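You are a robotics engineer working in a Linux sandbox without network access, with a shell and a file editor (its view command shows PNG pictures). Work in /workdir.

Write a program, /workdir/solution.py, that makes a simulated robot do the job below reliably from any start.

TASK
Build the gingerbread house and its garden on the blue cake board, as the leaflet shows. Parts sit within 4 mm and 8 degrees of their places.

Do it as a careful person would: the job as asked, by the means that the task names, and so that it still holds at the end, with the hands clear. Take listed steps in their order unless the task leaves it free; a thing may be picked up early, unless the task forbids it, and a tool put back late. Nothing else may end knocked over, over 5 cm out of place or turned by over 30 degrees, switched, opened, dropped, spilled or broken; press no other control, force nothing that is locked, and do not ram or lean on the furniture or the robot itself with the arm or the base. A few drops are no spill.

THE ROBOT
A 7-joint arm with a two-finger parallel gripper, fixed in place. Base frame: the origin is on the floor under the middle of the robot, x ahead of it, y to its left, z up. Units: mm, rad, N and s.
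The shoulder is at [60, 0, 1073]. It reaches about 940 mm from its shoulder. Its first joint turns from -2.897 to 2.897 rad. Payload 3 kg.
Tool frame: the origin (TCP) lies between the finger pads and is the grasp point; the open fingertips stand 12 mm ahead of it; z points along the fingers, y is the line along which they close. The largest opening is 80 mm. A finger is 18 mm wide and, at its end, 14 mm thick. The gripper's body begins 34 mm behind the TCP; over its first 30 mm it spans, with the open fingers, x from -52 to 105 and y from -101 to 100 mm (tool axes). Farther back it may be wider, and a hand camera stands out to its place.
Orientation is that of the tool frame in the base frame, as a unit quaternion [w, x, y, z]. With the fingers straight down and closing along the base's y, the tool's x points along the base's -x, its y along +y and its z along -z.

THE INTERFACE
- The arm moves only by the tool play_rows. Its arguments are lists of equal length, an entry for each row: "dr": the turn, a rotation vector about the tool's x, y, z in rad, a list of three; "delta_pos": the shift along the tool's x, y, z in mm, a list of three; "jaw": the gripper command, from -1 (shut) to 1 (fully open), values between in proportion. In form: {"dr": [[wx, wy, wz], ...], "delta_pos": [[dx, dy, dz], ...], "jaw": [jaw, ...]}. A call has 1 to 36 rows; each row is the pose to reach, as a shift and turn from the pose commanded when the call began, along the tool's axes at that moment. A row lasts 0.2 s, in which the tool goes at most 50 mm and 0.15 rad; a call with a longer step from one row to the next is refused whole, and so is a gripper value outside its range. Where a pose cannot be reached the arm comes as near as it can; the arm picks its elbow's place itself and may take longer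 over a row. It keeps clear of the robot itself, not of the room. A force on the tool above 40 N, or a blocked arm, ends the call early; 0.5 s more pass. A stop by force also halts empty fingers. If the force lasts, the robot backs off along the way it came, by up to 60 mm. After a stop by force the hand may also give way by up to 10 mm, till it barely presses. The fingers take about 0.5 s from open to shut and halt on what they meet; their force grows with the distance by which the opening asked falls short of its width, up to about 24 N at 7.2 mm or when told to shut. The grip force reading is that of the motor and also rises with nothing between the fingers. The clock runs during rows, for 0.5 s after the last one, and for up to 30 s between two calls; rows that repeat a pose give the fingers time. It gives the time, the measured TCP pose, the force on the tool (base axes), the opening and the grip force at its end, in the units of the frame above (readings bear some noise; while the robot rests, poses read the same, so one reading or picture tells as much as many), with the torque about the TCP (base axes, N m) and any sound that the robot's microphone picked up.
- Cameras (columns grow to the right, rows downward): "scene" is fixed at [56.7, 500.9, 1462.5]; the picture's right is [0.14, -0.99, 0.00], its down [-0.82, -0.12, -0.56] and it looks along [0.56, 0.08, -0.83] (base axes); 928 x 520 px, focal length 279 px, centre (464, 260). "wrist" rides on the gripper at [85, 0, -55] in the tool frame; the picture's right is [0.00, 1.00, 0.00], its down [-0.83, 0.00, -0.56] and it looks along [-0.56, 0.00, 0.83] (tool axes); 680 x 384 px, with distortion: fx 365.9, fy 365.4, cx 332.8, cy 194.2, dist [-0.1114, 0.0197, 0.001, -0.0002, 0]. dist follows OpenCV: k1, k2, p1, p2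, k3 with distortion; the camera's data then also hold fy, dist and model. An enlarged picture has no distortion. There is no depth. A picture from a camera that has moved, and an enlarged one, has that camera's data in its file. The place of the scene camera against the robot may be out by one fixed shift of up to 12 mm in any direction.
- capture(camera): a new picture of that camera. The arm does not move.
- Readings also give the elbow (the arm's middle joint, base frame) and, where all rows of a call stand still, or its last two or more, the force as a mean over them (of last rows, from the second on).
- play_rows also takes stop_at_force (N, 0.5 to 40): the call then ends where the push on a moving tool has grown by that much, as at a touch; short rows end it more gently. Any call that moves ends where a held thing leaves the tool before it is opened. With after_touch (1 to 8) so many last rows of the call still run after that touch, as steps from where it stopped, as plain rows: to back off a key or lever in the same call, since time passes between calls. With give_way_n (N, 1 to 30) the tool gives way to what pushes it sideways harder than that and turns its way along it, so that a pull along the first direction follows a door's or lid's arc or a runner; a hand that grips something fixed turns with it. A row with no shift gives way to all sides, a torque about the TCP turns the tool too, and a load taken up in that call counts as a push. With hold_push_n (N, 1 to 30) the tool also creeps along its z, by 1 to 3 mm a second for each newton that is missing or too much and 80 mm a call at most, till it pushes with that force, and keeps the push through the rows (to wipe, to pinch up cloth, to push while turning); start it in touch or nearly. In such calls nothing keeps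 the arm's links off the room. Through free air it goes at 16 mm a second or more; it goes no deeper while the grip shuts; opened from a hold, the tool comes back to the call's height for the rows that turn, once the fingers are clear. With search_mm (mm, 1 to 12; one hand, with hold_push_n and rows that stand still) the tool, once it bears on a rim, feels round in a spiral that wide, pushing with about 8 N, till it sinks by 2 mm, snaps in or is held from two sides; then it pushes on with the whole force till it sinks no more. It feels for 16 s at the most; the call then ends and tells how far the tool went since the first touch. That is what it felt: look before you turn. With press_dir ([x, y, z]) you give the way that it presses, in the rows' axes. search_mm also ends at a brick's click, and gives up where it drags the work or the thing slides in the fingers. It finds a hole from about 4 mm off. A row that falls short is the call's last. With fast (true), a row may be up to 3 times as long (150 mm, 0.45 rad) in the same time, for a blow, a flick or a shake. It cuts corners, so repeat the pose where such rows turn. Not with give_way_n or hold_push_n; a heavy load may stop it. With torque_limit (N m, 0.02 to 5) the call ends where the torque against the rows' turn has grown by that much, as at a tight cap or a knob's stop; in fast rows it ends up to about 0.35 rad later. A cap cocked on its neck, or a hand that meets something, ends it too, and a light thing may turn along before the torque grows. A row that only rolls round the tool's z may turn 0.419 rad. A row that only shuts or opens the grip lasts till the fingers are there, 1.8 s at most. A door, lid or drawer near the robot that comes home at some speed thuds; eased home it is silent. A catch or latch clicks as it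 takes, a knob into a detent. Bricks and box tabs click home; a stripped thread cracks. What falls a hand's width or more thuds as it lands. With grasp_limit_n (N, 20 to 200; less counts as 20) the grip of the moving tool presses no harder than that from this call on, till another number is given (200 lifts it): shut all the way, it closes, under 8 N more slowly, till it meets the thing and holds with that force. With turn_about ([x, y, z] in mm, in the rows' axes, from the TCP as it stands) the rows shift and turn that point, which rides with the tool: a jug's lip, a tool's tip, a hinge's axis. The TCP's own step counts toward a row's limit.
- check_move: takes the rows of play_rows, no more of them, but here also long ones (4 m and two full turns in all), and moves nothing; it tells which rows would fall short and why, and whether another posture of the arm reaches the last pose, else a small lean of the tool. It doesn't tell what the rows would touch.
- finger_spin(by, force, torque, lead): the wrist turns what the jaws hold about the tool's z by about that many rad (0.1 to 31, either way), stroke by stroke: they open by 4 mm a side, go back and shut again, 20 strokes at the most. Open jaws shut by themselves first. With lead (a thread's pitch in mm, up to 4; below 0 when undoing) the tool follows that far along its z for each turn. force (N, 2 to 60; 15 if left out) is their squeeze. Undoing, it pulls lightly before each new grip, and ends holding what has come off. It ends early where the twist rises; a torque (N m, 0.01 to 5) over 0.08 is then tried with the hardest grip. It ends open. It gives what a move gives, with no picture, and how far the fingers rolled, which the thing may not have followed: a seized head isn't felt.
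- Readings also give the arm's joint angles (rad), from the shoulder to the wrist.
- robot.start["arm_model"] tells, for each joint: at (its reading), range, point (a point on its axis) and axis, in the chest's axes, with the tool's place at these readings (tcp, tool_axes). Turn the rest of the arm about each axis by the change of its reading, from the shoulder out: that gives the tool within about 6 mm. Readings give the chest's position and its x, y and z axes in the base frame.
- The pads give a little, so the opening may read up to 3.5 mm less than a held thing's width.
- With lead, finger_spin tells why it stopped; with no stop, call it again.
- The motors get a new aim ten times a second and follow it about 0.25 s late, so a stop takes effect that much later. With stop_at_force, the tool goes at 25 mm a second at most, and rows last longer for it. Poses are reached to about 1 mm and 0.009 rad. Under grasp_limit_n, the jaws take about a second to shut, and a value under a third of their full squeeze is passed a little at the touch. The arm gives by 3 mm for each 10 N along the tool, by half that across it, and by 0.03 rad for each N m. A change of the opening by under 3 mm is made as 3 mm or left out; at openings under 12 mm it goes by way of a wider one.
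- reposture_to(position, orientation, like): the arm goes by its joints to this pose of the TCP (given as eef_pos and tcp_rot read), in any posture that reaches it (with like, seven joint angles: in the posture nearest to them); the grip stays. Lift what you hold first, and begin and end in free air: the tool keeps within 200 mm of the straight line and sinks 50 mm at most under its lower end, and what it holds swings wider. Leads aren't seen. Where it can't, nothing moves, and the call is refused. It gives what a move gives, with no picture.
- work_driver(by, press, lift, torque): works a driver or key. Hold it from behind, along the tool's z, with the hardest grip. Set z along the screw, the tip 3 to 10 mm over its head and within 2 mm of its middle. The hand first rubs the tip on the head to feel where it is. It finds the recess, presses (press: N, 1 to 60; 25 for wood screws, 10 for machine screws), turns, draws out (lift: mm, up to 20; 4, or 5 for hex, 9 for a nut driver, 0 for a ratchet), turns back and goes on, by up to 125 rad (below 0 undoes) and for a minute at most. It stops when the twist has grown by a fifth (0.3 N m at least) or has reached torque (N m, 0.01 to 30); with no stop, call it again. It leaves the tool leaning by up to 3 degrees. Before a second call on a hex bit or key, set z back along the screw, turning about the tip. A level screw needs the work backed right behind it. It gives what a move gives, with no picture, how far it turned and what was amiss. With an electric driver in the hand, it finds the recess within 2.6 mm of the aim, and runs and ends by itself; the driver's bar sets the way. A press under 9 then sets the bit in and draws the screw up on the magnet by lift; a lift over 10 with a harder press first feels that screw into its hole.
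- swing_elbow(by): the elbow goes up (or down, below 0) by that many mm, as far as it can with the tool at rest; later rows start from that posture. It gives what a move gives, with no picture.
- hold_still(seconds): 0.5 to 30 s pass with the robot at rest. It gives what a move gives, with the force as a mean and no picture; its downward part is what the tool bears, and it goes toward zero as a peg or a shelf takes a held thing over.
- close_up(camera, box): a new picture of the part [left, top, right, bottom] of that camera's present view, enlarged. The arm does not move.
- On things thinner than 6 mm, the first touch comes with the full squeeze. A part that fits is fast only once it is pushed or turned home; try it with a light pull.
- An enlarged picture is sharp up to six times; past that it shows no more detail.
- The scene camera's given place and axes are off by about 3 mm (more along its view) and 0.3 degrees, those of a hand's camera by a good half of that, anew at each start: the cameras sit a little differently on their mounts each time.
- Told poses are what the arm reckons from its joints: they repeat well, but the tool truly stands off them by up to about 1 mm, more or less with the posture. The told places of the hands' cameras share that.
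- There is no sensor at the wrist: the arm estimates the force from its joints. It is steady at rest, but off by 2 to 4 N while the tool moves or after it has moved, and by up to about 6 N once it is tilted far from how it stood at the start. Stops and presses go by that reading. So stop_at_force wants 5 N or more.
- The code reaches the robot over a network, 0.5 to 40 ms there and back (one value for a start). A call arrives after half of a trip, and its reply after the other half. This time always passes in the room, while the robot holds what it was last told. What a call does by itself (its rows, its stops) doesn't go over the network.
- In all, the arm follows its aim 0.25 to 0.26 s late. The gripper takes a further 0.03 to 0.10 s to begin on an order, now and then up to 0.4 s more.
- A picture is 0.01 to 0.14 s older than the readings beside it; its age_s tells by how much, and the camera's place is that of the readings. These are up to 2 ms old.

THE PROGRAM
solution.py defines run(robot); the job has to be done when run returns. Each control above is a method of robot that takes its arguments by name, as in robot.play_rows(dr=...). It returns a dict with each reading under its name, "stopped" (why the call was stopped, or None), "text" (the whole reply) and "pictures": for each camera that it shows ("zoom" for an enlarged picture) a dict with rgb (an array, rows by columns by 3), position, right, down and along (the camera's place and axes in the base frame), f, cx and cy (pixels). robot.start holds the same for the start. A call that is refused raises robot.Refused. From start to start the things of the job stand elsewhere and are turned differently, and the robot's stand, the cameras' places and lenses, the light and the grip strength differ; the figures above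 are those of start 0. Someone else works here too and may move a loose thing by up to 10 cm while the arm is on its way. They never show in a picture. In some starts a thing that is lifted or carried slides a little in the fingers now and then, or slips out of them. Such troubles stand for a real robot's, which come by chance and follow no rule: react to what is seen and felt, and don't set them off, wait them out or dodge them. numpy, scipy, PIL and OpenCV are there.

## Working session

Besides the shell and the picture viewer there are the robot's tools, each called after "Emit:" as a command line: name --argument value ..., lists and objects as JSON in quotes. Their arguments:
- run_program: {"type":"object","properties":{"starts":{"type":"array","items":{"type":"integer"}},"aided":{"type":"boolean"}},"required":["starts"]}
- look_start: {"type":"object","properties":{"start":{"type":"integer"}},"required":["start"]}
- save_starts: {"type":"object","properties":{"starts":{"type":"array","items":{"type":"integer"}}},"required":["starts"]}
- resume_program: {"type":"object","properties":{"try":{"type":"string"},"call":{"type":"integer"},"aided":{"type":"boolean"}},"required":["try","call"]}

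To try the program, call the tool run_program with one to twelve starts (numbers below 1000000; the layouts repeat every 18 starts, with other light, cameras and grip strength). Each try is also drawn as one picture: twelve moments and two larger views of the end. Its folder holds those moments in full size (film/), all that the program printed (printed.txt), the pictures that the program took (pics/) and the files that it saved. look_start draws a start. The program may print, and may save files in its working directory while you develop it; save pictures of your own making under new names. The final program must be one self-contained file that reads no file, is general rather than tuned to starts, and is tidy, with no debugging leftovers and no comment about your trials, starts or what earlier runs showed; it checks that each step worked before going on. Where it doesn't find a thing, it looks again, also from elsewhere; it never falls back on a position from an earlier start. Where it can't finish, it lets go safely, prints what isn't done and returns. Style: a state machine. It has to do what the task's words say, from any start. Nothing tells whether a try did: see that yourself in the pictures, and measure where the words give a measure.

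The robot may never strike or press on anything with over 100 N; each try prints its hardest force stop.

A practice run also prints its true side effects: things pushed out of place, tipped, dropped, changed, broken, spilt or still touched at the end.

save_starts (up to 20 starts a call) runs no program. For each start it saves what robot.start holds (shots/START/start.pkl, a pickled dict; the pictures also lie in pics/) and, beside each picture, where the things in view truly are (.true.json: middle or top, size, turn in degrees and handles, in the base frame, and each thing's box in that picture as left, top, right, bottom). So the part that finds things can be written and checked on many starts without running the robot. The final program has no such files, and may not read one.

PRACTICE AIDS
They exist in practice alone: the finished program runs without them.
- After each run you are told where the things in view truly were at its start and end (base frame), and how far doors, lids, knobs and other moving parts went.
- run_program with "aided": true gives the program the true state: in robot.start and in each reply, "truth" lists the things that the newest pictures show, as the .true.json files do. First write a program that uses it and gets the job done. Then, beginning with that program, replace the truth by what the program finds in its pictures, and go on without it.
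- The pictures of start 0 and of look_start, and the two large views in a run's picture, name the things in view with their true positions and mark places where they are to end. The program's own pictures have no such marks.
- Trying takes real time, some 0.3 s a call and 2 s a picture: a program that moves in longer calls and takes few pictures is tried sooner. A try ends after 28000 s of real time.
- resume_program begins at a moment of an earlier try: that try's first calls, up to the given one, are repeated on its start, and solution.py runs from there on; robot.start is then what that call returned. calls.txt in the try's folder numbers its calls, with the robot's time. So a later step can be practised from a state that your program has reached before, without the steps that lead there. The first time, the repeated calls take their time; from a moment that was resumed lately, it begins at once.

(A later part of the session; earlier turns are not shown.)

```bash
cd /workdir; cat src/d_arm.py src/e_plan.py
```

```text
# ------------------------------------------------------------------------------ the arm

SHOULDER = np.array([60.0, 0.0, 1073.0])
FULL_STRETCH = 716.0            # from the shoulder to the wrist
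CAMERA = pose((85, 0, -55), np.array([[0, -0.826, -0.564], [1, 0, 0], [0, -0.564, 0.826]]))
CAMERA_PITCH = rad(34.3)        # between the fingers and the camera's line of sight
PADS = pose((0, 0, 3))          # the middle of the pads
WHOLE = {'wrist': (0, 0, 680, 384), 'scene': (0, 0, 928, 520)}
MOST_ROWS = 30
PINCH = 0.65                    # how far under its width the jaws shut on a brittle thing


def pointing(yaw, tilt=0.0):
    """Fingers down with the camera looking toward yaw, then tilted toward where it looks."""
    return turned(Z, yaw) @ turned(Y, -tilt) @ pose(turn=np.diag([-1.0, 1.0, -1.0]))


def looking_at(target, yaw, pitch, distance):
    """The tool's pose from which the camera sees the target, pitch away from straight down."""
    T = pointing(yaw, pitch - CAMERA_PITCH)
    return shifted(T, target - apply(T @ CAMERA, Z * distance))


def bearing(point):
    return heading(point - SHOULDER)


def radius(point):
    return np.linalg.norm((point - SHOULDER)[:2])


def around_shoulder(angle, distance):
    """The point of the table at this bearing and radius."""
    return np.r_[SHOULDER[:2] + distance * np.array([np.cos(angle), np.sin(angle)]), RACK_TOP]


def easy_pose(angle):
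    """A pose high over the table at this bearing, with every joint well within its range."""
    return shifted(pointing(angle + np.pi / 4), around_shoulder(angle, 470) + Z * 270)


def posture(T):
    """With the elbow up: the wrist's distance from the shoulder, its bend, and its roll from mid-range."""
    x, z = T[:3, 0], T[:3, 2]
    line = T[:3, 3] - 207 * z - SHOULDER
    line -= 88 * unit(line - (line @ z) * z)
    stretch = np.linalg.norm(line)
    at_wrist = np.arccos(np.clip((393 ** 2 + stretch ** 2 - 327 ** 2) / (2 * 393 * stretch), -1, 1))
    pitch = np.arcsin(line[2] / stretch) - at_wrist - 0.21
    forearm = unit(line * [1, 1, 0]) * np.cos(pitch) + Z * np.sin(pitch)
    level, hinge = unit(np.cross(Z, line)), np.cross(forearm, z)
    side = np.sign(hinge @ level)
    hinge = side * hinge + 0.6 * level
    roll = np.arctan2(z @ np.cross(hinge, x), hinge @ x)
    return stretch, side * np.arccos(forearm @ z), wrapped(0.75 * np.pi + roll)


def strain(T):
    """How awkward a pose is for the arm; infinite if it is out of the question."""
    stretch, bend, roll = posture(T)
    if stretch > FULL_STRETCH or bend < -0.55 or abs(roll) > 2.7:
        return np.inf
    return (max(stretch - 650, 0) / 25) ** 2 + (max(0.45 - bend, 0) / 0.35) ** 2 + (max(abs(roll) - 2, 0) / 0.35) ** 2


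def sweep(A, B, stride, turn, eased=False):
    """Poses from A to B, a stride and a turn apart at most, the way round that the wrist allows."""
    def attitude(T):
        axis = np.cross(-Z, T[:3, 2])
        lean = unit(axis) * np.arctan2(np.linalg.norm(axis), -T[2, 2])
        return np.r_[T[:3, 3], lean, heading(-(pose(turn=-lean) @ T)[:3, 0])]

    start, change = attitude(A), attitude(B) - attitude(A)
    allowed = wrapped(bearing(B[:3, 3]) - bearing(A[:3, 3])) - (posture(B)[2] - posture(A)[2])
    change[6] = allowed + wrapped(change[6] - allowed) if gap(A, B)[1] > 0.3 else wrapped(change[6])
    count = max(np.linalg.norm(change[:3]) / stride, (np.linalg.norm(change[3:6]) + abs(change[6])) / turn, 1e-6)
    shares = np.linspace(0, 1, int(np.ceil(count * 1.5 + 1 if eased else count)) + 1)[1:]
    shares = shares ** 2 * (3 - 2 * shares) if eased else shares
    return [pose(at[:3], at[3:6]) @ pointing(at[6]) for at in start + shares[:, None] * change]


class Arm:
    """Moves the tool, works the jaws and takes pictures."""

    def __init__(self, robot):
        self.robot = robot
        self.opening, self.pinching = 80.0, False
        self.hand = Body(hand_shape(80), np.eye(4))
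        self.correction, self.gains = np.eye(4), np.ones(3)
        self._note(robot.start)
        self.commanded = self.T

    def _note(self, reply):
        self.width, self.grip_force, self.elbow = reply['width'], reply['grasp_force'], np.array(reply['elbow'])
        self.hand.T = pose(reply['eef_pos'], Rotation.from_quat(np.roll(reply['tcp_rot'], -1)).as_matrix())
        self.hand.shape = hand_shape(round(self.width))

    @property
    def T(self):
        return self.hand.T

    @property
    def holding(self):
        if self.pinching:
            return self.width > self.opening - 0.1
        return self.grip_force > 0.7 and self.width > self.opening + 0.3

    def _rows(self, poses):
        steps = np.array([twist(inverse(self.commanded) @ T) for T in poses])
        for before, turn in zip(steps[:, 3:], steps[1:, 3:]):
            turn[:] = min(turn, turn - 2 * np.pi * unit(turn), key=lambda way: np.linalg.norm(way - before))
        return dict(delta_pos=steps[:, :3].tolist(), dr=steps[:, 3:].tolist(), jaw=[self.opening / 40 - 1] * len(poses))

    def _play(self, poses, **options):
        for some in np.array_split(np.array(poses), -(-len(poses) // MOST_ROWS)):
            reply = self.robot.play_rows(**self._rows(some), **options)
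            self._note(reply)
            # The joints stick and slip, so one reading tells only roughly what is commanded.
            self.commanded = self.T if reply['stopped'] else between(some[-1], self.T, 0.4)
            if reply['stopped']:
                return False
        return True

    def _through(self, goals, *pace):
        return [T for A, B in zip([self.commanded, *goals], goals) for T in sweep(A, B, *pace)]

    def reaches(self, *goals):
        """Whether the arm can go through these poses in turn."""
        try:
            return 'would fall short' not in self.robot.check_move(**self._rows(self._through(goals, 400, 1.0)))
        except self.robot.Refused:
            return False

    def move(self, *goals):
        """Straight moves through free air; tells whether the arm arrived."""
        free = self._play(self._through(goals, 45, 0.14, True))
        distance, angle = gap(self.T, goals[-1])
        return free and distance < 6 and angle < 0.05

    def settle(self, goal, point=(0, 0, 0)):
        """Goes to a pose close by, until a point that rides with the tool is well in its place."""
        for _ in range(4):
            miss = apply(goal, point) - apply(self.T, point)
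            if np.linalg.norm(miss * [1, 1, 0.4]) < 0.55 and gap(self.T, goal)[1] < 0.009:
                break
            self.move(goal)

    def creep(self, shift, stride, force=6.0):
        """A slow straight shift that ends at a touch; tells whether it went all the way."""
        return self._play(sweep(self.commanded, shifted(self.commanded, shift), stride, 1), stop_at_force=force)

    def jaws(self, opening):
        self.opening, self.pinching = float(np.clip(opening, 0, 80)), False
        self._play([self.commanded] * 3)

    def jaws_miss(self, opening):
        """Works the jaws, and tells by how much they stand wider than asked."""
        self.jaws(opening)
        return self.width - opening

    def trim_jaws(self, width):
        """Readies the empty jaws for a pinch at this width.

        They step by whole millimetres from where they stand, and only a long stroke changes the odd fraction."""
        for stroke in range(40):
            misses = [self.jaws_miss(width - PINCH + wider) for wider in (14, 10, 7, 3)]
            if np.abs(misses).max() < 0.35 and abs(np.mean(misses)) < 0.16:
                break
            self.jaws(4 + stroke * 2.7 % 7)

    def pinch(self, width):
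        """Shuts trimmed jaws on a brittle thing by their least step, which ends a hair under its width."""
        if abs(self.jaws_miss(width - PINCH + 3)) < 0.38:
            self.jaws(width - 0.2)
            self.pinching = True

    def raise_elbow(self):
        """Brings the elbow back over the line to the wrist if it has strayed to the side."""
        wrist = apply(self.T, Z * -207)
        if abs((self.elbow - SHOULDER) @ unit(np.cross(Z, wrist - SHOULDER))) > 45:
            self._note(self.robot.swing_elbow(by=100))

    def look(self, camera='wrist', box=None):
        """An undistorted picture of a part of the camera's view, by default of all."""
        reply = self.robot.close_up(camera=camera, box=[int(edge) for edge in box or WHOLE[camera]])
        picture, hand = reply['pictures']['zoom'], Body(self.hand.shape, self.T)
        return View(picture, hand, self.correction, self.gains) if camera == 'wrist' else View(picture, hand)

    def look_closer(self, body, whole, margin):
        """An enlarged picture of a body that the whole view shows, in a list; none if it would gain nothing."""
        pixels, depth = whole.project(apply(body.T, body.shape.wires))
        shown = whole.holds(pixels)
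        if not shown.any():
            return []
        # The raw picture, in which the box is given, has a longer focal length at its middle.
        flat = (pixels[shown] - whole.middle) / whole.focal
        pixels = whole.middle + 366 * flat * (1 - 0.1 * np.minimum((flat ** 2).sum(1, keepdims=True), 1))
        low, high = pixels.min(0), pixels.max(0)
        share = max(((high - low + 2 * margin * 366 / depth[shown].min()) / whole.size).max(), 1 / 4)
        if share > 0.8:
            return []
        size = np.array(WHOLE['wrist'][2:])
        corner = np.clip((low + high - share * size) / 2, 0, (1 - share) * size)
        return [self.look(box=[*corner, *(corner + share * size)])]


# ------------------------------------------------------------------------------ the plan

@dataclass(eq=False)
class Grip:
    pose: np.ndarray    # of the tool in the part's frame
    width: float
    cost: float
    squash: float       # to what share of its width the pads press the part
    span: float         # what the open jaws have to take in
    tipped: np.ndarray  # how the closing jaws tip the part, where the hand leans to reach it


@dataclass
class Kind:
    shape: Shape
    symmetry: int       # in how many turns about its z it looks the same
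    grips: list
    squeeze: float      # by how much the jaws are asked to shut under its width
    face: tuple = (0, 1, 0)     # the side from which it is seen best
    rock: float = 0.003         # how far it may rock from pad to pad
    drops: tuple = (0,)         # how far over its seat it may be let go

    @property
    def brittle(self):
        return self.squeeze == PINCH


def grips(width, yaws, spots, tilts, cost=0.0, squash=1.0):
    """Grips with the middle of the pads at spots of a part, tilted by so many degrees."""
    return [Grip(pose(spot) @ pointing(yaw, rad(tilt)) @ inverse(PADS), width, cost + (tilt / 35) ** 2, squash,
                 width, np.eye(4)) for yaw, spot, tilt in itertools.product(yaws, spots, tilts)]


def leaning(upright, degrees, pivot):
    """Grips by the faces that reach farther: the hand leans, and the part tips about a height as the jaws shut."""
    return [replace(grip, cost=grip.cost + 2.5 + degrees / 8,
                    span=grip.width + 2 * rad(degrees) * (grip.pose[2, 3] - pivot + 12),
                    tipped=pose(Z * pivot, X * side * rad(degrees)) @ pose(Z * -pivot))
            for grip in upright for side in (-1, 1)]


BY_FACES, BY_EDGES, ALL_ROUND = (0, np.pi), (-np.pi / 2, np.pi / 2), np.arange(16) * np.pi / 8
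SLIGHT, STEEP = (0, -12, 12, -24, 24), (0, -12, 12, -22, 22, -30, 30, -37, 37, -45, 45)


def gable():
    by_peak = grips(7, BY_FACES, [(0, 0, 84)], SLIGHT, squash=0.9)
    by_eave = grips(7, BY_FACES, [(-45, 0, 56), (45, 0, 56)], STEEP, 6, 0.9)
    return Kind(gable_shape(), 2, by_peak + leaning(by_peak, 7, 4.5) + leaning(by_peak, 12, 4.5) + by_eave, 4.2)


def roof():
    def by_knob(height, tilts):
        return grips(28, BY_FACES, [(8.3, 0, height)], tilts, squash=0.945)

    holds = (by_knob(18, (0,)) + by_knob(20.5, STEEP[1:]) + leaning(by_knob(24, STEEP), 6, 20)
             + leaning(by_knob(26.5, STEEP), 10, 20) + grips(27, BY_EDGES, [(8.3, 0, 20.5)], STEEP, 3.5, 0.93))
    return Kind(roof_shape(), 1, holds, 2.7, face=(0, 0, 1))


def gumdrop(material):
    holds = grips(19.5, ALL_ROUND, [(0, 0, 15.5)], STEEP) + grips(19.5, ALL_ROUND, [(0, 0, 18)], STEEP, 0.7)
    return Kind(gumdrop_shape(material), 16, holds, 4.2, face=(0, 0, 0), drops=(0, 2, 4))


def tree(shape):
    """Trees are too thin to be pinched by their faces, so they hang by the tips of a tier."""
    return Kind(shape, 2, grips(33.5, BY_EDGES, [(0, 0, 51)], STEEP), 2.5, rock=0.03)


KINDS = {
    'gable': gable(),
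    'wall': Kind(wall_shape(), 2, grips(7, BY_FACES, [(0, 0, 42)], SLIGHT, squash=0.9), 4.2),
    'door': Kind(door_shape(), 2, grips(29.5, BY_EDGES, [(0, 0, 28)], STEEP)
                 + grips(29.5, BY_EDGES, [(0, -4, 33), (0, 4, 33)], STEEP, 1), 3.3),
    'roof': roof(),
    'chimney': Kind(chimney_shape(), 2, grips(26, BY_FACES, [(0, 0, 32)], STEEP), 2.0),
    'dark tree': tree(dark_tree_shape()),
    'pale tree': tree(pale_tree_shape()),
    'orange gumdrop': gumdrop(ORANGE),
    'purple gumdrop': gumdrop(PURPLE),
    'yellow gumdrop': gumdrop(YELLOW),
    'fence': Kind(fence_shape(), 2, grips(60, BY_EDGES, [(0, 0, 23), (0, 0, 27)], SLIGHT), PINCH, drops=(1,)),
    'candy stick': Kind(stick_shape(), 16, grips(12, ALL_ROUND, [(0, 0, 42)], SLIGHT), 3.2, face=(0, 0, 0)),
}


class Part(Body):
    def __init__(self, name, T=NOWHERE, carrier=None):
        self.name, self.kind = name, KINDS[name]
        super().__init__(self.kind.shape, T, carrier)


@dataclass
class Gate:
    """A stretch of the way into a seat on which a part may catch, as heights over the seat."""
    top: float
    passed: float
    swivel: float = 0.0     # the part goes through it turned by this much, to be narrower


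@dataclass(eq=False)
class Seat:
    """A part's place on a base, and the way from which it comes in, in its own frame."""
    name: str
    base: Body
    pose: np.ndarray
    gates: list
    rim: bool = True        # whether the last gate is a socket with a level rim
    way: tuple = (0, 0, 1)
    mate: 'Seat' = None     # the seat of the part that it slots into
    part: Part = None
    tries: int = 0

    @property
    def T(self):
        if self.mate:
            return self.base.T @ pose((*self.mate.part.local[:2, 3], 0), self.pose[:3, :3])
        return self.base.T @ self.pose

    def has(self, part):
        """Whether the part sits here, well within what the leaflet allows."""
        kind, local = part.kind, inverse(self.T) @ part.T
        spin = 0 if kind.symmetry > 2 else wrapped(heading(local[:3, 0]) * kind.symmetry) / kind.symmetry
        return (part.name == self.name and np.linalg.norm(part.centre - apply(self.T, kind.shape.centre)) < 3.2
                and np.hypot(np.arccos(min(local[2, 2], 1)), spin) < rad(5.5))


def leaflet_steps(board):
    def seat(name, place, *gates, yaw=0.0, z=0.0, **more):
        return Seat(name, board, pose((*place, z), Z * yaw), list(gates), **more)

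    across, sides = np.pi / 2, (-1, 1)
    pitch = np.arctan2(RIDGE[1] - EAVE[1], EAVE[0])
    on_slope = pose((EAVE[0], 0, EAVE[1]), Y * pitch) @ pose((-42.7, 0, 0))
    dark_trees = [seat('dark tree', place, Gate(10.5, 4.5), yaw=across) for place in TREES]
    return [
        [seat('gable', (0, HOUSE_Y + side * 42.1), Gate(12.5, 3.5)) for side in sides],
        [seat('wall', (side * 51.75, HOUSE_Y), Gate(82, 52, rad(30)), Gate(12.5, 4.5), yaw=across) for side in sides],
        [seat('door', (0, DOOR_Y), Gate(9.5, 4.5))],
        [Seat('roof', board, pose(Y * HOUSE_Y, Z * yaw) @ on_slope, [Gate(10, 2.5)], rim=False, way=(-0.15, 0, 1))
         for yaw in (0, np.pi)],
        [seat('chimney', (0, HOUSE_Y), Gate(10, 2.5), z=99.3, rim=False)],
        dark_trees,
        [seat('pale tree', place, Gate(70, 65), Gate(35, 30), Gate(10.5, 4.5), rim=False, mate=mate)
         for place, mate in zip(TREES, dark_trees)],
        [seat(colour + ' gumdrop', place, Gate(7, 2.5), rim=False)
         for colour, place in zip(('orange', 'purple', 'yellow'), GUMDROPS)],
        [seat('fence', place, Gate(9.5, 4.5)) for place in FENCES],
        [seat('candy stick', place, Gate(15.5, 6)) for place in STICKS],
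    ]


@dataclass
class Plan:
    part: Part
    seat: Seat
    grip: Grip
    turn: float         # of the part on its seat, one of those in which it looks the same
    drop: float
    pick_opening: float = 0.0
    place_opening: float = 0.0

    @property
    def depth(self):
        """How far the fingertips reach down past the part's top."""
        return apply(self.part.T, self.part.shape.corners)[:, 2].max() - self.pick()[2, 3] + 15

    @property
    def way(self):
        return self.seat.T[:3, :3] @ self.seat.way

    @property
    def seated(self):
        return self.seat.T @ turned(Z, self.turn)

    def pick(self, height=0.0):
        return shifted(self.part.T @ self.grip.tipped @ self.grip.pose, Z * height)

    def over(self, height=0.0):
        """The part's pose at a height over the place where it is let go."""
        return shifted(self.seated, self.way * (self.drop + height))

    def place(self, height=0.0):
        return self.over(height) @ self.grip.pose

    def hidden(self, height, bodies):
        """How much of the part the others hide from the camera at a height over its seat."""
        others = [body for body in bodies if body is not self.part]
        return hidden_share(Body(self.part.shape, self.over(height)), self.place(height), others)


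def room_for_hand(T, way, width, obstacles):
    """The cost of bringing the open hand to a pose along a way, and the opening that suits best."""
    best = np.inf, 0
    for play, cost in ((7, 0), (4.5, 0.4), (3, 1.2)):
        shape, least = hand_shape(round(width + 2 * play)), 8
        for height in (0, 12, 30, 60):
            if least > 1:
                least = clearance(Body(shape, shifted(T, way * height)), obstacles, least)
        if least > 1:
            best = min(best, (cost + ((8 - least) / 3.5) ** 2, width + 2 * play))
        if least == 8:
            break
    return best


def hidden_share(body, T, obstacles):
    """How much of a body the obstacles hide from the camera when the tool is at T."""
    origin = (T @ CAMERA)[:3, 3]
    sight = apply(body.T, body.shape.wires[::4]) - origin
    return np.mean(cast(obstacles, origin, unit(sight))[0] < np.linalg.norm(sight, axis=1))


def viewpoints(part, start, bodies):
    """Poses of the tool from which the camera sees a part's face, the best first."""
    others, face = [body for body in bodies if body is not part], part.T[:3, :3] @ part.kind.face

    def cost(T):
        edge_on = max(0.8 - abs((T @ CAMERA)[:3, 2] @ face), 0)
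        return strain(T) + 5 * hidden_share(part, T, others) + 10 * edge_on + 0.4 * gap(start, T)[1]

    poses = [looking_at(part.centre, yaw, CAMERA_PITCH, distance) for yaw in ALL_ROUND for distance in (230, 300)]
    return sorted((T for T in poses if strain(T) < np.inf), key=cost)[:10]


def plans(parts, seats, bodies, held=None):
    """The ways to bring one of the parts to one of the seats, the best first; held is the grip, if it has one."""
    known = {}

    def remembered(function, T, *arguments):
        key = function, (np.round(T, 2) + 0).tobytes()
        if key not in known:
            known[key] = function(T, *arguments)
        return known[key]

    queue = []
    for part, seat in itertools.product(parts, seats):
        kind = part.kind
        turns = np.arange(kind.symmetry) * 2 * np.pi / kind.symmetry if part.name == seat.name else ()
        for turn, drop, grip in itertools.product(turns, kind.drops, [held] if held else kind.grips):
            plan = Plan(part, seat, grip, turn, drop, grip.width if held else 0)
            ends = [plan.place()] if held else [plan.place(), plan.pick()]
            if max(T[2, 2] for T in ends) < -0.55:
                cost = grip.cost + drop / 3 + sum(remembered(strain, T) - 2 * np.log(-T[2, 2]) for T in ends)
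                queue.append((cost + 3 * seat.tries, len(queue), plan))
    heapq.heapify(queue)
    while queue and queue[0][0] < np.inf:
        cost, index, plan = heapq.heappop(queue)
        if plan.place_opening:
            yield plan
            continue
        obstacles = [body for body in bodies if body is not plan.part]
        if plan.pick_opening:
            extra, plan.place_opening = remembered(room_for_hand, plan.place(), plan.way, plan.grip.width, obstacles)
            if extra < np.inf:
                extra += 6 * plan.hidden(plan.seat.gates[-1].top + 3, bodies)
        else:
            extra, plan.pick_opening = remembered(room_for_hand, plan.pick(), Z, plan.grip.span, obstacles)
        heapq.heappush(queue, (cost + extra, index, plan))


def route(hand, load, goal, obstacles):
    """Waypoints to the goal: up, across and down, no higher than it takes; None if there is no room."""
    start, obstacles = hand.T, [body for body in obstacles if body is not load]
    riders = [(hand.shape, np.eye(4))] + ([(load.shape, load.local)] if load else [])

    def room(T, limit):
        return min(clearance(Body(shape, T @ local), obstacles, limit) for shape, local in riders)

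    def raised(T, height, pull):
        inward = -pull * unit((T[:3, 3] - SHOULDER) * [1, 1, 0])
        return shifted(T, inward + Z * max(height - T[2, 3], 0))

    lowest = min(start[2, 3], goal[2, 3])
    ends = min(room(start, 10), room(goal, 10)) - 1.5
    for pull, rise in sorted(itertools.product((0, 70, 140), range(0, 301, 30)), key=sum):
        first, last = raised(start, lowest + rise, pull), raised(goal, lowest + rise, pull)
        legs = (first, last, 20 if rise else ends + 1), (start, first, ends), (last, goal, ends)
        if all(room(T, least + 1) > least and posture(T)[0] < FULL_STRETCH
               for A, B, least in legs for T in sweep(A, B, 18, 0.15)):
            return [first, last, goal]
    return None
```

```bash
cd /workdir; cat src/f_table.py
```

```text
# ------------------------------------------------------------------------------ the table

LOOSE_PARTS = ('roof', 'roof', 'chimney', 'orange gumdrop', 'purple gumdrop', 'yellow gumdrop')
RESTING_LEVELS = (TABLE_TOP + 2, RACK_TOP + 2, RACK_TOP + 12)
SEEN = 0.42     # the support from which a fit is believed

# How far a body's pose may be off, as twists in its own frame.
FLAT = (8, 8, 0, 0, 0, 0.08)
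SNUG = (1, 1, 0.2, 0.008, 0.003, 0.02)
SHIFTED = (4, 4, 2, 0.003, 0.003, 0.1)
FREE = (4, 4, 4, 0.1, 0.1, 0.1)


def levelled(T, height):
    return pose((*T[:2, 3], height), Z * heading(T[:3, 0]))


def lying(shape, turn, level):
    """The pose at the origin in which a shape, so turned, rests on a level."""
    return pose((0, 0, level - apply(turn, shape.corners)[:, 2].min())) @ turn


class Table:
    """What stands on the table and where, as far as the pictures have shown it."""

    def __init__(self):
        self.board, self.leaflet = Body(board_shape()), Body(leaflet_shape())
        self.rack, self.tray = Body(rack_shape()), Body(tray_shape())
        self.levels = {self.board: BOARD_TOP, self.leaflet: TABLE_TOP, self.rack: RACK_TOP, self.tray: TABLE_TOP}
        self.slots = [Seat(name, self.rack, pose((x, y, 0)), [Gate(11, 4.5)])
                      for name, (_, _, places) in RACK_SLOTS.items() for x, y in places]
        self.parts = [Part(slot.name, slot.T, self.rack) for slot in self.slots] + [Part(name) for name in LOOSE_PARTS]
        self.bodies = [TABLE, *self.levels, *self.parts]

    def riders(self, body):
        return [part for part in self.parts if part.carrier is body]

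    def others(self, body):
        return [other for other in self.bodies if other is not body]

    def under(self, point):
        """The board or the rack, if the point is over one of them."""
        bases = [self.board, self.rack]
        return [*bases, None][cast(bases, point + Z * 50, -Z[None])[1][0]]

    def free_to_lift(self, part):
        above = [other for other in self.parts if other is not part]
        return all(clearance(Body(part.shape, shifted(part.T, Z * height)), above, 1) > -2 for height in (8, 20))

    def parking(self, part):
        """Free places where a part can stand for a while: slots of the rack, or the tray's floor."""
        spots = [pose((x, y, 4), Z * yaw) for x in (-55, -30, 30, 55) for y in (-100, -70, -35, 0, 35, 70, 100)
                 for yaw in ALL_ROUND[::4] if yaw < 2 * np.pi / part.kind.symmetry]
        seats = [slot for slot in self.slots if slot.name == part.name] or [
            Seat(part.name, TABLE, inverse(TABLE.T) @ self.tray.T @ spot, [Gate(10, 2)], rim=False)
            for spot in spots if (np.abs(apply(spot, part.shape.corners)[:, :2]) < (99, 143)).all()]
        others = [other for other in self.parts if other is not part]
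        free = [seat for seat in seats if seat.T[2, 3] > 0 and clearance(Body(part.shape, seat.T), others, 13) > 12]
        return sorted(free, key=lambda seat: abs(radius(seat.T[:3, 3]) - 550))

    def locate(self, body, views, middle, within):
        """Searches the views for an upright body within a distance of a point; tells whether it is there."""
        group = [body, *self.riders(body)]
        known = [other for other in self.bodies if other not in group]
        rest, turn = pose((0, 0, self.levels.get(body, TABLE_TOP + 2))), np.pi
        if body is self.leaflet:
            rest, turn = rest @ turned(Z, bearing(middle) - np.pi / 2), 0.7
        spread = FLAT if body in self.levels else (5, 5, 2, 0, 0, 0.1)
        found = [(0, body.T)]
        for merit, body.T in search(group, [rest], views, known, middle, within, turn):
            support = fit(body, views, known, spread, np.clip(body.shape.radius / 7, 6, 20), group[1:])
            if support > SEEN:
                found.append((support * merit, body.T))
        body.T = max(found, key=lambda pair: pair[0])[1]
        return len(found) > 1

    def sightings(self, part, views, middle, within):
        """Poses in which a part may stand or lie within a distance of a point."""
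        found = []
        for angles in ((0,), (np.pi / 2, np.pi)):
            rests = [lying(part.shape, turned(X, angle), level) for angle in angles for level in RESTING_LEVELS]
            found += [T for _, T in search([part], rests, views, self.others(part), middle, within, wanted=3)]
        return found

    def identify(self, part, views, guesses):
        """Puts a part where the views bear out one of the guesses best; tells whether they bear out any.

        A pose that keeps to its guess, and one that is upright, get the benefit of the doubt."""
        found = [(SEEN, part.T)]
        for guess in guesses:
            for spread, reach, credit in ((SNUG, 3, 0.07), (SHIFTED, 7, 0.04), (FREE, 9, 0)):
                part.T = guess
                support = fit(part, views, self.bodies, spread, reach)
                found.append((support + credit - 0.06 * (part.T[2, 2] < 0.7), part.T))
        support, T = max(found, key=lambda pair: pair[0])
        part.put(T, self.under(apply(T, part.shape.centre)))
        return support > SEEN

    def follow(self, body, views, reach=4):
        """Refits the board, the rack or the tray; tells whether it is where it was taken to be."""
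        before = body.T = levelled(body.T, self.levels[body])
        spread = (reach / 2, reach / 2, 0.5, 0.001, 0.001, reach / 300)
        if fit(body, views, self.bodies, spread, reach, self.riders(body)) < SEEN:
            body.T = before
            return False
        return True

    def refit(self, part, views, spread, reach):
        """Refits a part; tells whether it is where it was taken to be."""
        before = part.T
        if fit(part, views, self.bodies, spread, reach) < SEEN:
            part.T = before
            return False
        return True

    def refit_loose(self, part, views):
        """Refits a loose part, which stands level unless it rests on a rim."""
        if not self.refit(part, views, (3, 3, 2, 0.06, 0.06, 0.08), 6):
            return False
        free = part.T
        part.T = levelled(free, min(TABLE_TOP, TRAY_FLOOR, key=lambda level: abs(level - free[2, 3])))
        distance, angle = gap(part.T, free)
        if distance > 3 or angle > 0.07 or not self.refit(part, views, (1, 1, 0.5, 0.003, 0.003, 0.04), 3):
            part.T = free
        return True

    def refit_held(self, part, squash, views, pads):
        """Refits the part in the fingers if it has clearly slid or swung between the pads."""
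        shape = part.shape.squashed(inverse(part.T) @ pads, squash)

        def attempt(slide, spread):
            body = Body(shape, shifted(part.T, -Z * slide))
            return fit(body, views, self.others(part), spread, 4, frame=pads), body.T

        as_held, _ = attempt(0, (0.05, 0.1, 0.05, 0.0005, 0.0005, 0.0005))
        swung = (0.5, 0.25, 1.5, part.kind.rock, 0.03, 0.004)
        support, T = max((attempt(slide, swung) for slide in (0, -4, 4, 8, 12)),
                         key=lambda found: found[0] - 0.004 * gap(part.T, found[1])[0])
        if support > max(as_held + 0.06, 0.6):
            part.T = T
```

```bash
cd /workdir; cat src/g_job.py
```

```text
# ------------------------------------------------------------------------------ the job

HOVER = 70.0        # over a grip, for the look before and after
MOST_TRIES = 6      # for each seat
# Where a part that catches is tried next: along the camera's view, in which it is seen least well, and across.
NUDGES = [(0, 0), (0, 0), (-1.4, 0), (1.4, 0), (0, 1), (0, -1), (-2.6, 0), (2.6, 0),
          (-1.2, 1.4), (1.2, -1.4), (-1.2, -1.4), (1.2, 1.4)]


class Job:
    """The state machine: each state is a method that returns the next one."""

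    def __init__(self, robot):
        self.arm, self.table = Arm(robot), Table()
        self.steps = leaflet_steps(self.table.board)
        self.plan, self.came_from = None, self.arm.T
        self.views = []         # pictures that the next state goes on with
        self.guesses = []       # where a part that went missing may be
        self.gates = []         # those that the part in the hand has still to pass
        self.attempts = 0       # at the first of them
        self.board_searches = 0

    def run(self):
        state = self.find_board
        while state:
            state = state()

    # -- helpers

    @property
    def seats(self):
        return [seat for step in self.steps for seat in step]

    @property
    def open_seats(self):
        """The free seats of the first step that is not done."""
        return next(filter(None, ([seat for seat in step if not seat.part] for step in self.steps)), [])

    @property
    def load(self):
        return next(iter(self.table.riders(self.arm.hand)), None)

    def follow_route(self, goal):
        path = route(self.arm.hand, self.load, goal, self.table.bodies)
        if not (path and self.arm.reaches(*path) and self.arm.move(*path)):
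            return False
        self.arm.raise_elbow()
        self.came_from = path[0]
        return True

    def travel(self, goal):
        """Goes to a pose round everything that is known; tells whether it arrived.

        Where the joints do not allow that, it goes by way of an easy pose, or of the one that it came from."""
        if self.follow_route(goal):
            return True
        for stop in (easy_pose(bearing(self.arm.T[:3, 3])), self.came_from):
            if (self.arm.holding or not self.load) and self.arm.reaches(stop, goal) and self.follow_route(stop):
                return self.follow_route(goal)
        return False

    def view_of(self, target, swing=0.0, pitch=0.35, distance=440):
        """A picture of a point in a list, if need be from nearer the robot; it is empty if the arm cannot get there."""
        for ease in (0, 0.25, 0.5):
            if self.travel(looking_at(target, bearing(target) + swing * (1 - ease), pitch + ease, distance)):
                return [self.arm.look()]
        return []

    def look_at(self, body, margin=8):
        """The whole view from where the hand is, and an enlarged one of a body."""
        whole = self.arm.look()
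        return [whole, *self.arm.look_closer(body, whole, margin)]

    def first_workable(self, candidates):
        for plan in itertools.islice(candidates, 60):
            fetch = [] if self.load else [plan.pick(HOVER), plan.pick(), plan.pick(HOVER)]
            if self.arm.reaches(easy_pose(bearing(plan.part.centre)), *fetch, plan.place(HOVER), plan.place()):
                return plan
        return None

    def detours(self, parts, seats):
        """Plans that park a part where it can be taken anew with a grip that suits its seat."""
        for part in parts:
            for place in self.table.parking(part):
                parked = Part(part.name, place.T)
                if not place.has(part) and self.first_workable(plans([parked], seats, self.table.others(part))):
                    yield from itertools.islice(plans([part], [place], self.table.bodies), 12)

    # -- states that find things

    def find_board(self):
        arm, table = self.arm, self.table
        self.board_searches += 1
        table.locate(table.board, [arm.look('scene')], SHOULDER, 1200)
        arm.move(shifted(arm.T, Z * max(1100 - arm.T[2, 3], 0)))
        guesses = [table.board.centre] * table.board.found
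        guesses += [around_shoulder(angle, 580) for angle in bearing(arm.T[:3, 3]) + np.arange(0, -3, -0.6)]
        for guess in guesses:
            self.views = self.view_of(guess)
            if self.views and table.locate(table.board, self.views, guess, 600):
                arm.gains = arm.gains * white_balance(table.board, self.views)
                self.views[0].adjust(arm.correction, arm.gains)
                return self.find_leaflet
        return self.finish

    def find_leaflet(self):
        table, middle = self.table, self.table.board.centre
        behind = around_shoulder(bearing(middle), radius(middle) + 220) + Z * 130
        for swing in (0, 0.4, -0.4):
            if table.locate(table.leaflet, self.views + self.view_of(behind, swing, 1.0, 480), middle, 450):
                break
        return self.calibrate_camera

    def calibrate_camera(self):
        arm, table = self.arm, self.table
        close = [view for swing, pitch in ((1.1, 0.6), (0, 0.1), (-1.1, 0.6))
                 for view in self.view_of(table.board.centre, swing, pitch, 260)]
        if fit(table.board, self.views + close, table.bodies, FLAT, 10) < 0.6 * SEEN:
            return self.find_board if self.board_searches < 3 else self.finish
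        arm.correction = calibrate(table.board, self.views + close, table.bodies)
        return self.survey

    def survey(self):
        """Looks to both sides of the board for whatever has not been found."""
        table, middle = self.table, self.table.board.centre
        for swing, farther in ((0.6, 0), (0.9, 0), (0.4, 150), (0.3, -150)):
            missing = [body for body in (table.rack, *table.riders(None), table.tray) if not body.found]
            if not missing:
                break
            for side in (-1, 1):
                self.views += self.view_of(around_shoulder(bearing(middle) + side * swing, radius(middle) + farther))
            for body in missing:
                if self.plan and body in table.parts:
                    guesses = [seat.T for seat in table.parking(body) if seat.base is table.rack]
                    table.identify(body, self.views, guesses + table.sightings(body, self.views, middle, 600))
                else:
                    table.locate(body, self.views, middle, 600)
        return self.choose

    def seek(self):
        """Looks from three sides for a part that is not where it was taken to be."""
        table, part = self.table, self.plan.part
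        middle = np.r_[part.centre[:2], RACK_TOP + 20]
        views = [view for swing in (0, 1.1, -1.1) for view in self.view_of(middle, swing, 0.5, 330)]
        for body in (table.board, table.rack, table.tray):
            if np.linalg.norm(body.centre - middle) < 220 and not table.follow(body, views, 6):
                table.locate(body, views, body.centre, 350)
        guesses = [part.T, *self.guesses, *table.sightings(part, views, middle, 220)]
        if table.identify(part, views, guesses):
            return self.examine
        part.put(NOWHERE, None)
        self.guesses = []
        return self.choose

    def examine(self):
        """Looks closely at how the part that was sought stands or lies."""
        table, part = self.table, self.plan.part
        middle, views = part.centre, []
        for swing in (-0.9, 0.9):
            for whole in self.view_of(middle, swing, 0.65, 260):
                views += self.arm.look_closer(part, whole, 20) or [whole]
        guesses = [part.T, *(T for T in self.guesses if gap(T, part.T)[0] < 40)]
        table.identify(part, views, guesses + table.sightings(part, views, middle, part.shape.radius + 30))
        for seat in self.open_seats:
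            if seat.has(part):
                seat.part = part
        self.guesses = []
        return self.choose

    # -- states that fetch a part

    def choose(self):
        table, seats = self.table, [seat for seat in self.open_seats if seat.tries < MOST_TRIES]
        if not seats:
            return self.finish
        used = [seat.part for seat in self.seats]
        parts = [part for part in table.parts if part not in used and part.name in [seat.name for seat in seats]]
        ready = [part for part in parts if part.found and table.free_to_lift(part)]
        plan = self.first_workable(plans(ready, seats, table.bodies)) or self.first_workable(self.detours(ready, seats))
        if plan:
            self.plan = plan
            (plan.seat if plan.seat in seats else seats[0]).tries += 1
            return self.approach
        if all(part.found for part in parts):
            return self.finish
        for seat in seats:
            seat.tries += MOST_TRIES // 2
        self.views = []
        return self.survey

    def approach(self):
        arm, table, plan, part = self.arm, self.table, self.plan, self.plan.part
        if part.kind.brittle:
            arm.trim_jaws(plan.grip.width)
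        arm.jaws(plan.pick_opening)
        if not self.travel(plan.pick(HOVER)):
            return self.choose
        expected, self.views = part.T, self.look_at(part)
        if part.carrier:
            seen = table.follow(part.carrier, self.views, 6) and table.refit(part, self.views, SNUG, 3)
        else:
            seen = table.refit_loose(part, self.views)
        if not seen:
            return self.seek
        return self.grasp if gap(part.T, expected)[0] < 8 else self.choose

    def grasp(self):
        arm, table, plan, part = self.arm, self.table, self.plan, self.plan.part
        height = plan.depth + 8
        arm.move(plan.pick(height))
        views = self.look_at(part)
        if not table.refit(part, views, np.multiply(SNUG, 0.6), 2.5):
            return self.seek
        arm.settle(plan.pick(height))
        if arm.creep(-Z * height, 3):
            arm.settle(plan.pick())
            if part.kind.brittle:
                arm.pinch(plan.grip.width)
            else:
                arm.jaws(plan.grip.width + 3)
                arm.jaws(plan.grip.width - part.kind.squeeze)
            if arm.holding and arm.width < plan.grip.width + 2.4:
                self.guesses = [part.T]
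                # The pads centre and square the part; its other errors stay.
                error = twist(inverse(plan.pick()) @ arm.T) * [1, 0, 1, 0, 1, 0]
                part.put(arm.T @ inverse(plan.grip.pose @ pose(error[:3], error[3:])), arm.hand)
                return self.lift
            arm.jaws(plan.pick_opening)
        arm.creep(Z * height, 4, 8)
        return self.seek

    def lift(self):
        arm = self.arm
        for height, stride in ((16, 3), (25, 5)):
            arm.creep(Z * height, stride, 10)
            if not arm.holding:
                return self.lost
        return self.carry

    def lost(self):
        """The part has slipped out of the fingers."""
        arm, plan, part = self.arm, self.plan, self.plan.part
        self.guesses.append(plan.seated)
        fallen = shifted(part.T, Z * (RACK_TOP - part.T[2, 3]))
        part.put(min(fallen, *self.guesses, key=lambda T: gap(T, fallen)[0] + 30 * (T is fallen)), None)
        arm.jaws(plan.pick_opening)
        arm.creep(Z * 50, 5, 10)
        return self.seek

    # -- states that set a part in

    def target(self, height, aside=0.0, swivel=0.0):
        """The tool's pose that holds the part at a height over its seat."""
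        return self.plan.over(height) @ pose(Y * aside, Z * swivel) @ inverse(self.load.local)

    def height(self):
        """How high the part in the hand is over its seat."""
        return (inverse(self.plan.over()) @ self.load.T)[2, 3]

    def go_to_height(self, height):
        if abs(height - self.height()) > 1:
            self.arm.creep(self.plan.way * (height - self.height()), 4, 9)

    def lookout(self):
        """The height from which the part in the hand and its seat are first looked at."""
        heights = self.plan.seat.gates[0].top + np.arange(25, 101, 15)
        return next((height for height in heights if self.plan.hidden(height, self.table.bodies) < 0.25), heights[0])

    def easiest(self, *poses):
        """Of poses of the tool, the one that suits the arm best and leaves the hand the most room."""
        obstacles = self.table.others(self.load)
        return min(poses, key=lambda T: strain(T) - clearance(Body(self.arm.hand.shape, T), obstacles, 10))

    def entry(self, height, nudge):
        """The target for the next gate, turned as that asks, the way that is nearest."""
        poses = [self.target(height, swivel=side * self.gates[0].swivel) for side in (-1, 1)]
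        nearest = min(poses, key=lambda T: gap(T, self.arm.T)[1])
        return shifted(nearest, spun(np.r_[nudge, 0.0], heading(-nearest[:3, 0])))

    def watch(self):
        """Refits the part in the hand and its seat to fresh pictures; tells whether the seat's base was seen."""
        arm, table, part, seat = self.arm, self.table, self.load, self.plan.seat
        views = self.look_at(part, 14)
        table.refit_held(part, self.plan.grip.squash, views, arm.T @ PADS)
        seen = seat.base is TABLE or table.follow(seat.base, views[:1])
        if seat.mate:
            table.refit(seat.mate.part, views, (0.3, 0.5, 0.1, 0.003, 0.002, 0.005), 2.5)
        return seen

    def sound(self):
        """Sets the part down on its socket's rim, to square it and to feel how far it hangs from the fingers."""
        rim, part = self.gates[0].top, self.load
        self.go_to_height(rim + 16)
        self.arm.settle(self.easiest(self.target(rim + 16, 5), self.target(rim + 16, -5)))
        if not self.arm.creep(self.plan.way * -20, 1.5, 7):
            part.T = shifted(part.T, Z * (rim + 0.5 - self.height()))
        self.go_to_height(rim + 5)

    def carry(self):
        table, seat = self.table, self.plan.seat
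        self.gates, self.attempts = list(seat.gates), 0
        for looked_again in (False, True):
            height, swivel = self.lookout(), self.gates[0].swivel
            arrived = self.travel(self.easiest(self.target(height, swivel=swivel), self.target(height, swivel=-swivel)))
            if not self.arm.holding:
                return self.lost
            if not arrived:
                return self.put_back
            if self.watch() or looked_again:
                break
            views = self.view_of(seat.base.centre) + self.view_of(seat.base.centre, 0.8)
            if not (table.follow(seat.base, views, 8) or table.locate(seat.base, views, seat.base.centre, 350)):
                return self.put_back
        return self.insert

    def insert(self):
        arm, plan, gate = self.arm, self.plan, self.gates[0]
        self.go_to_height(gate.top + 3)
        self.watch()
        self.go_to_height(gate.top + 3)
        arm.settle(self.entry(gate.top + 3, NUDGES[self.attempts]), self.load.local[:3, 3])
        goal = gate.passed - 2.5 if self.gates[1:] else 0 if plan.drop else -2
        arm.creep(plan.way * (goal - self.height()), 1.5, 9)
        if not arm.holding:
            return self.lost
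        self.watch()
        if self.height() > gate.passed:
            return self.back_off
        self.gates, self.attempts = self.gates[1:], 0
        if not self.gates:
            return self.release
        arm.settle(self.target(self.height()))
        return self.insert

    def back_off(self):
        """The part has stopped short: it has caught on something, or hangs lower than it was taken to."""
        seat = self.plan.seat
        self.attempts += 1
        if self.attempts == len(NUDGES):
            self.go_to_height(seat.gates[0].top + 15)
            return self.put_back
        if seat.rim and not self.gates[1:] and self.attempts % 4 == 1 and not self.load.kind.brittle:
            self.sound()
        if self.gates[0] is seat.gates[0]:
            self.go_to_height(self.lookout())
            self.watch()
        return self.insert if self.arm.holding else self.lost

    def put_back(self):
        """Finds a place to park the part in the hand."""
        table, plan = self.table, self.plan
        if not self.arm.holding:
            return self.lost
        if plan.seat not in self.seats:
            return self.set_down
        parking = self.first_workable(plans([plan.part], table.parking(plan.part), table.bodies, plan.grip))
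        if not parking:
            return self.set_down
        self.plan = parking
        return self.carry

    def set_down(self):
        """Lowers the part until it rests on whatever is under it, and lets go."""
        arm, plan, part = self.arm, self.plan, self.plan.part
        arm.creep(Z * (TABLE_TOP - 3 - apply(part.T, part.shape.corners)[:, 2].min()), 4, 7)
        arm.jaws(plan.grip.width + 9)
        part.put(part.T, None)
        arm.creep(Z * (plan.depth + 12), 4, 8)
        return self.seek

    def release(self):
        arm, plan = self.arm, self.plan
        arm.jaws(plan.place_opening)
        plan.part.put(plan.seated, None if plan.seat.base is TABLE else plan.seat.base)
        self.guesses = []
        arm.creep(plan.way * (plan.depth + 12), 4, 8)
        return self.check

    def check(self):
        """Looks whether the part sits in its place now that it is let go."""
        arm, table, plan, part = self.arm, self.table, self.plan, self.plan.part
        if any(map(self.travel, viewpoints(part, arm.T, table.bodies))):
            views = self.look_at(part)
            if part.carrier:
                table.follow(part.carrier, views)
            if table.identify(part, views, [plan.seated]) and plan.seat.has(part):
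                plan.seat.part = part
                return self.choose
        self.guesses = [plan.seated]
        return self.seek

    def finish(self):
        self.travel(easy_pose(bearing(self.arm.T[:3, 3])))
        undone = [seat.name for seat in self.seats if not seat.part]
        print('Not done: ' + ', '.join(undone) if undone else 'The house and its garden are built.')


def run(robot):
    Job(robot).run()
```

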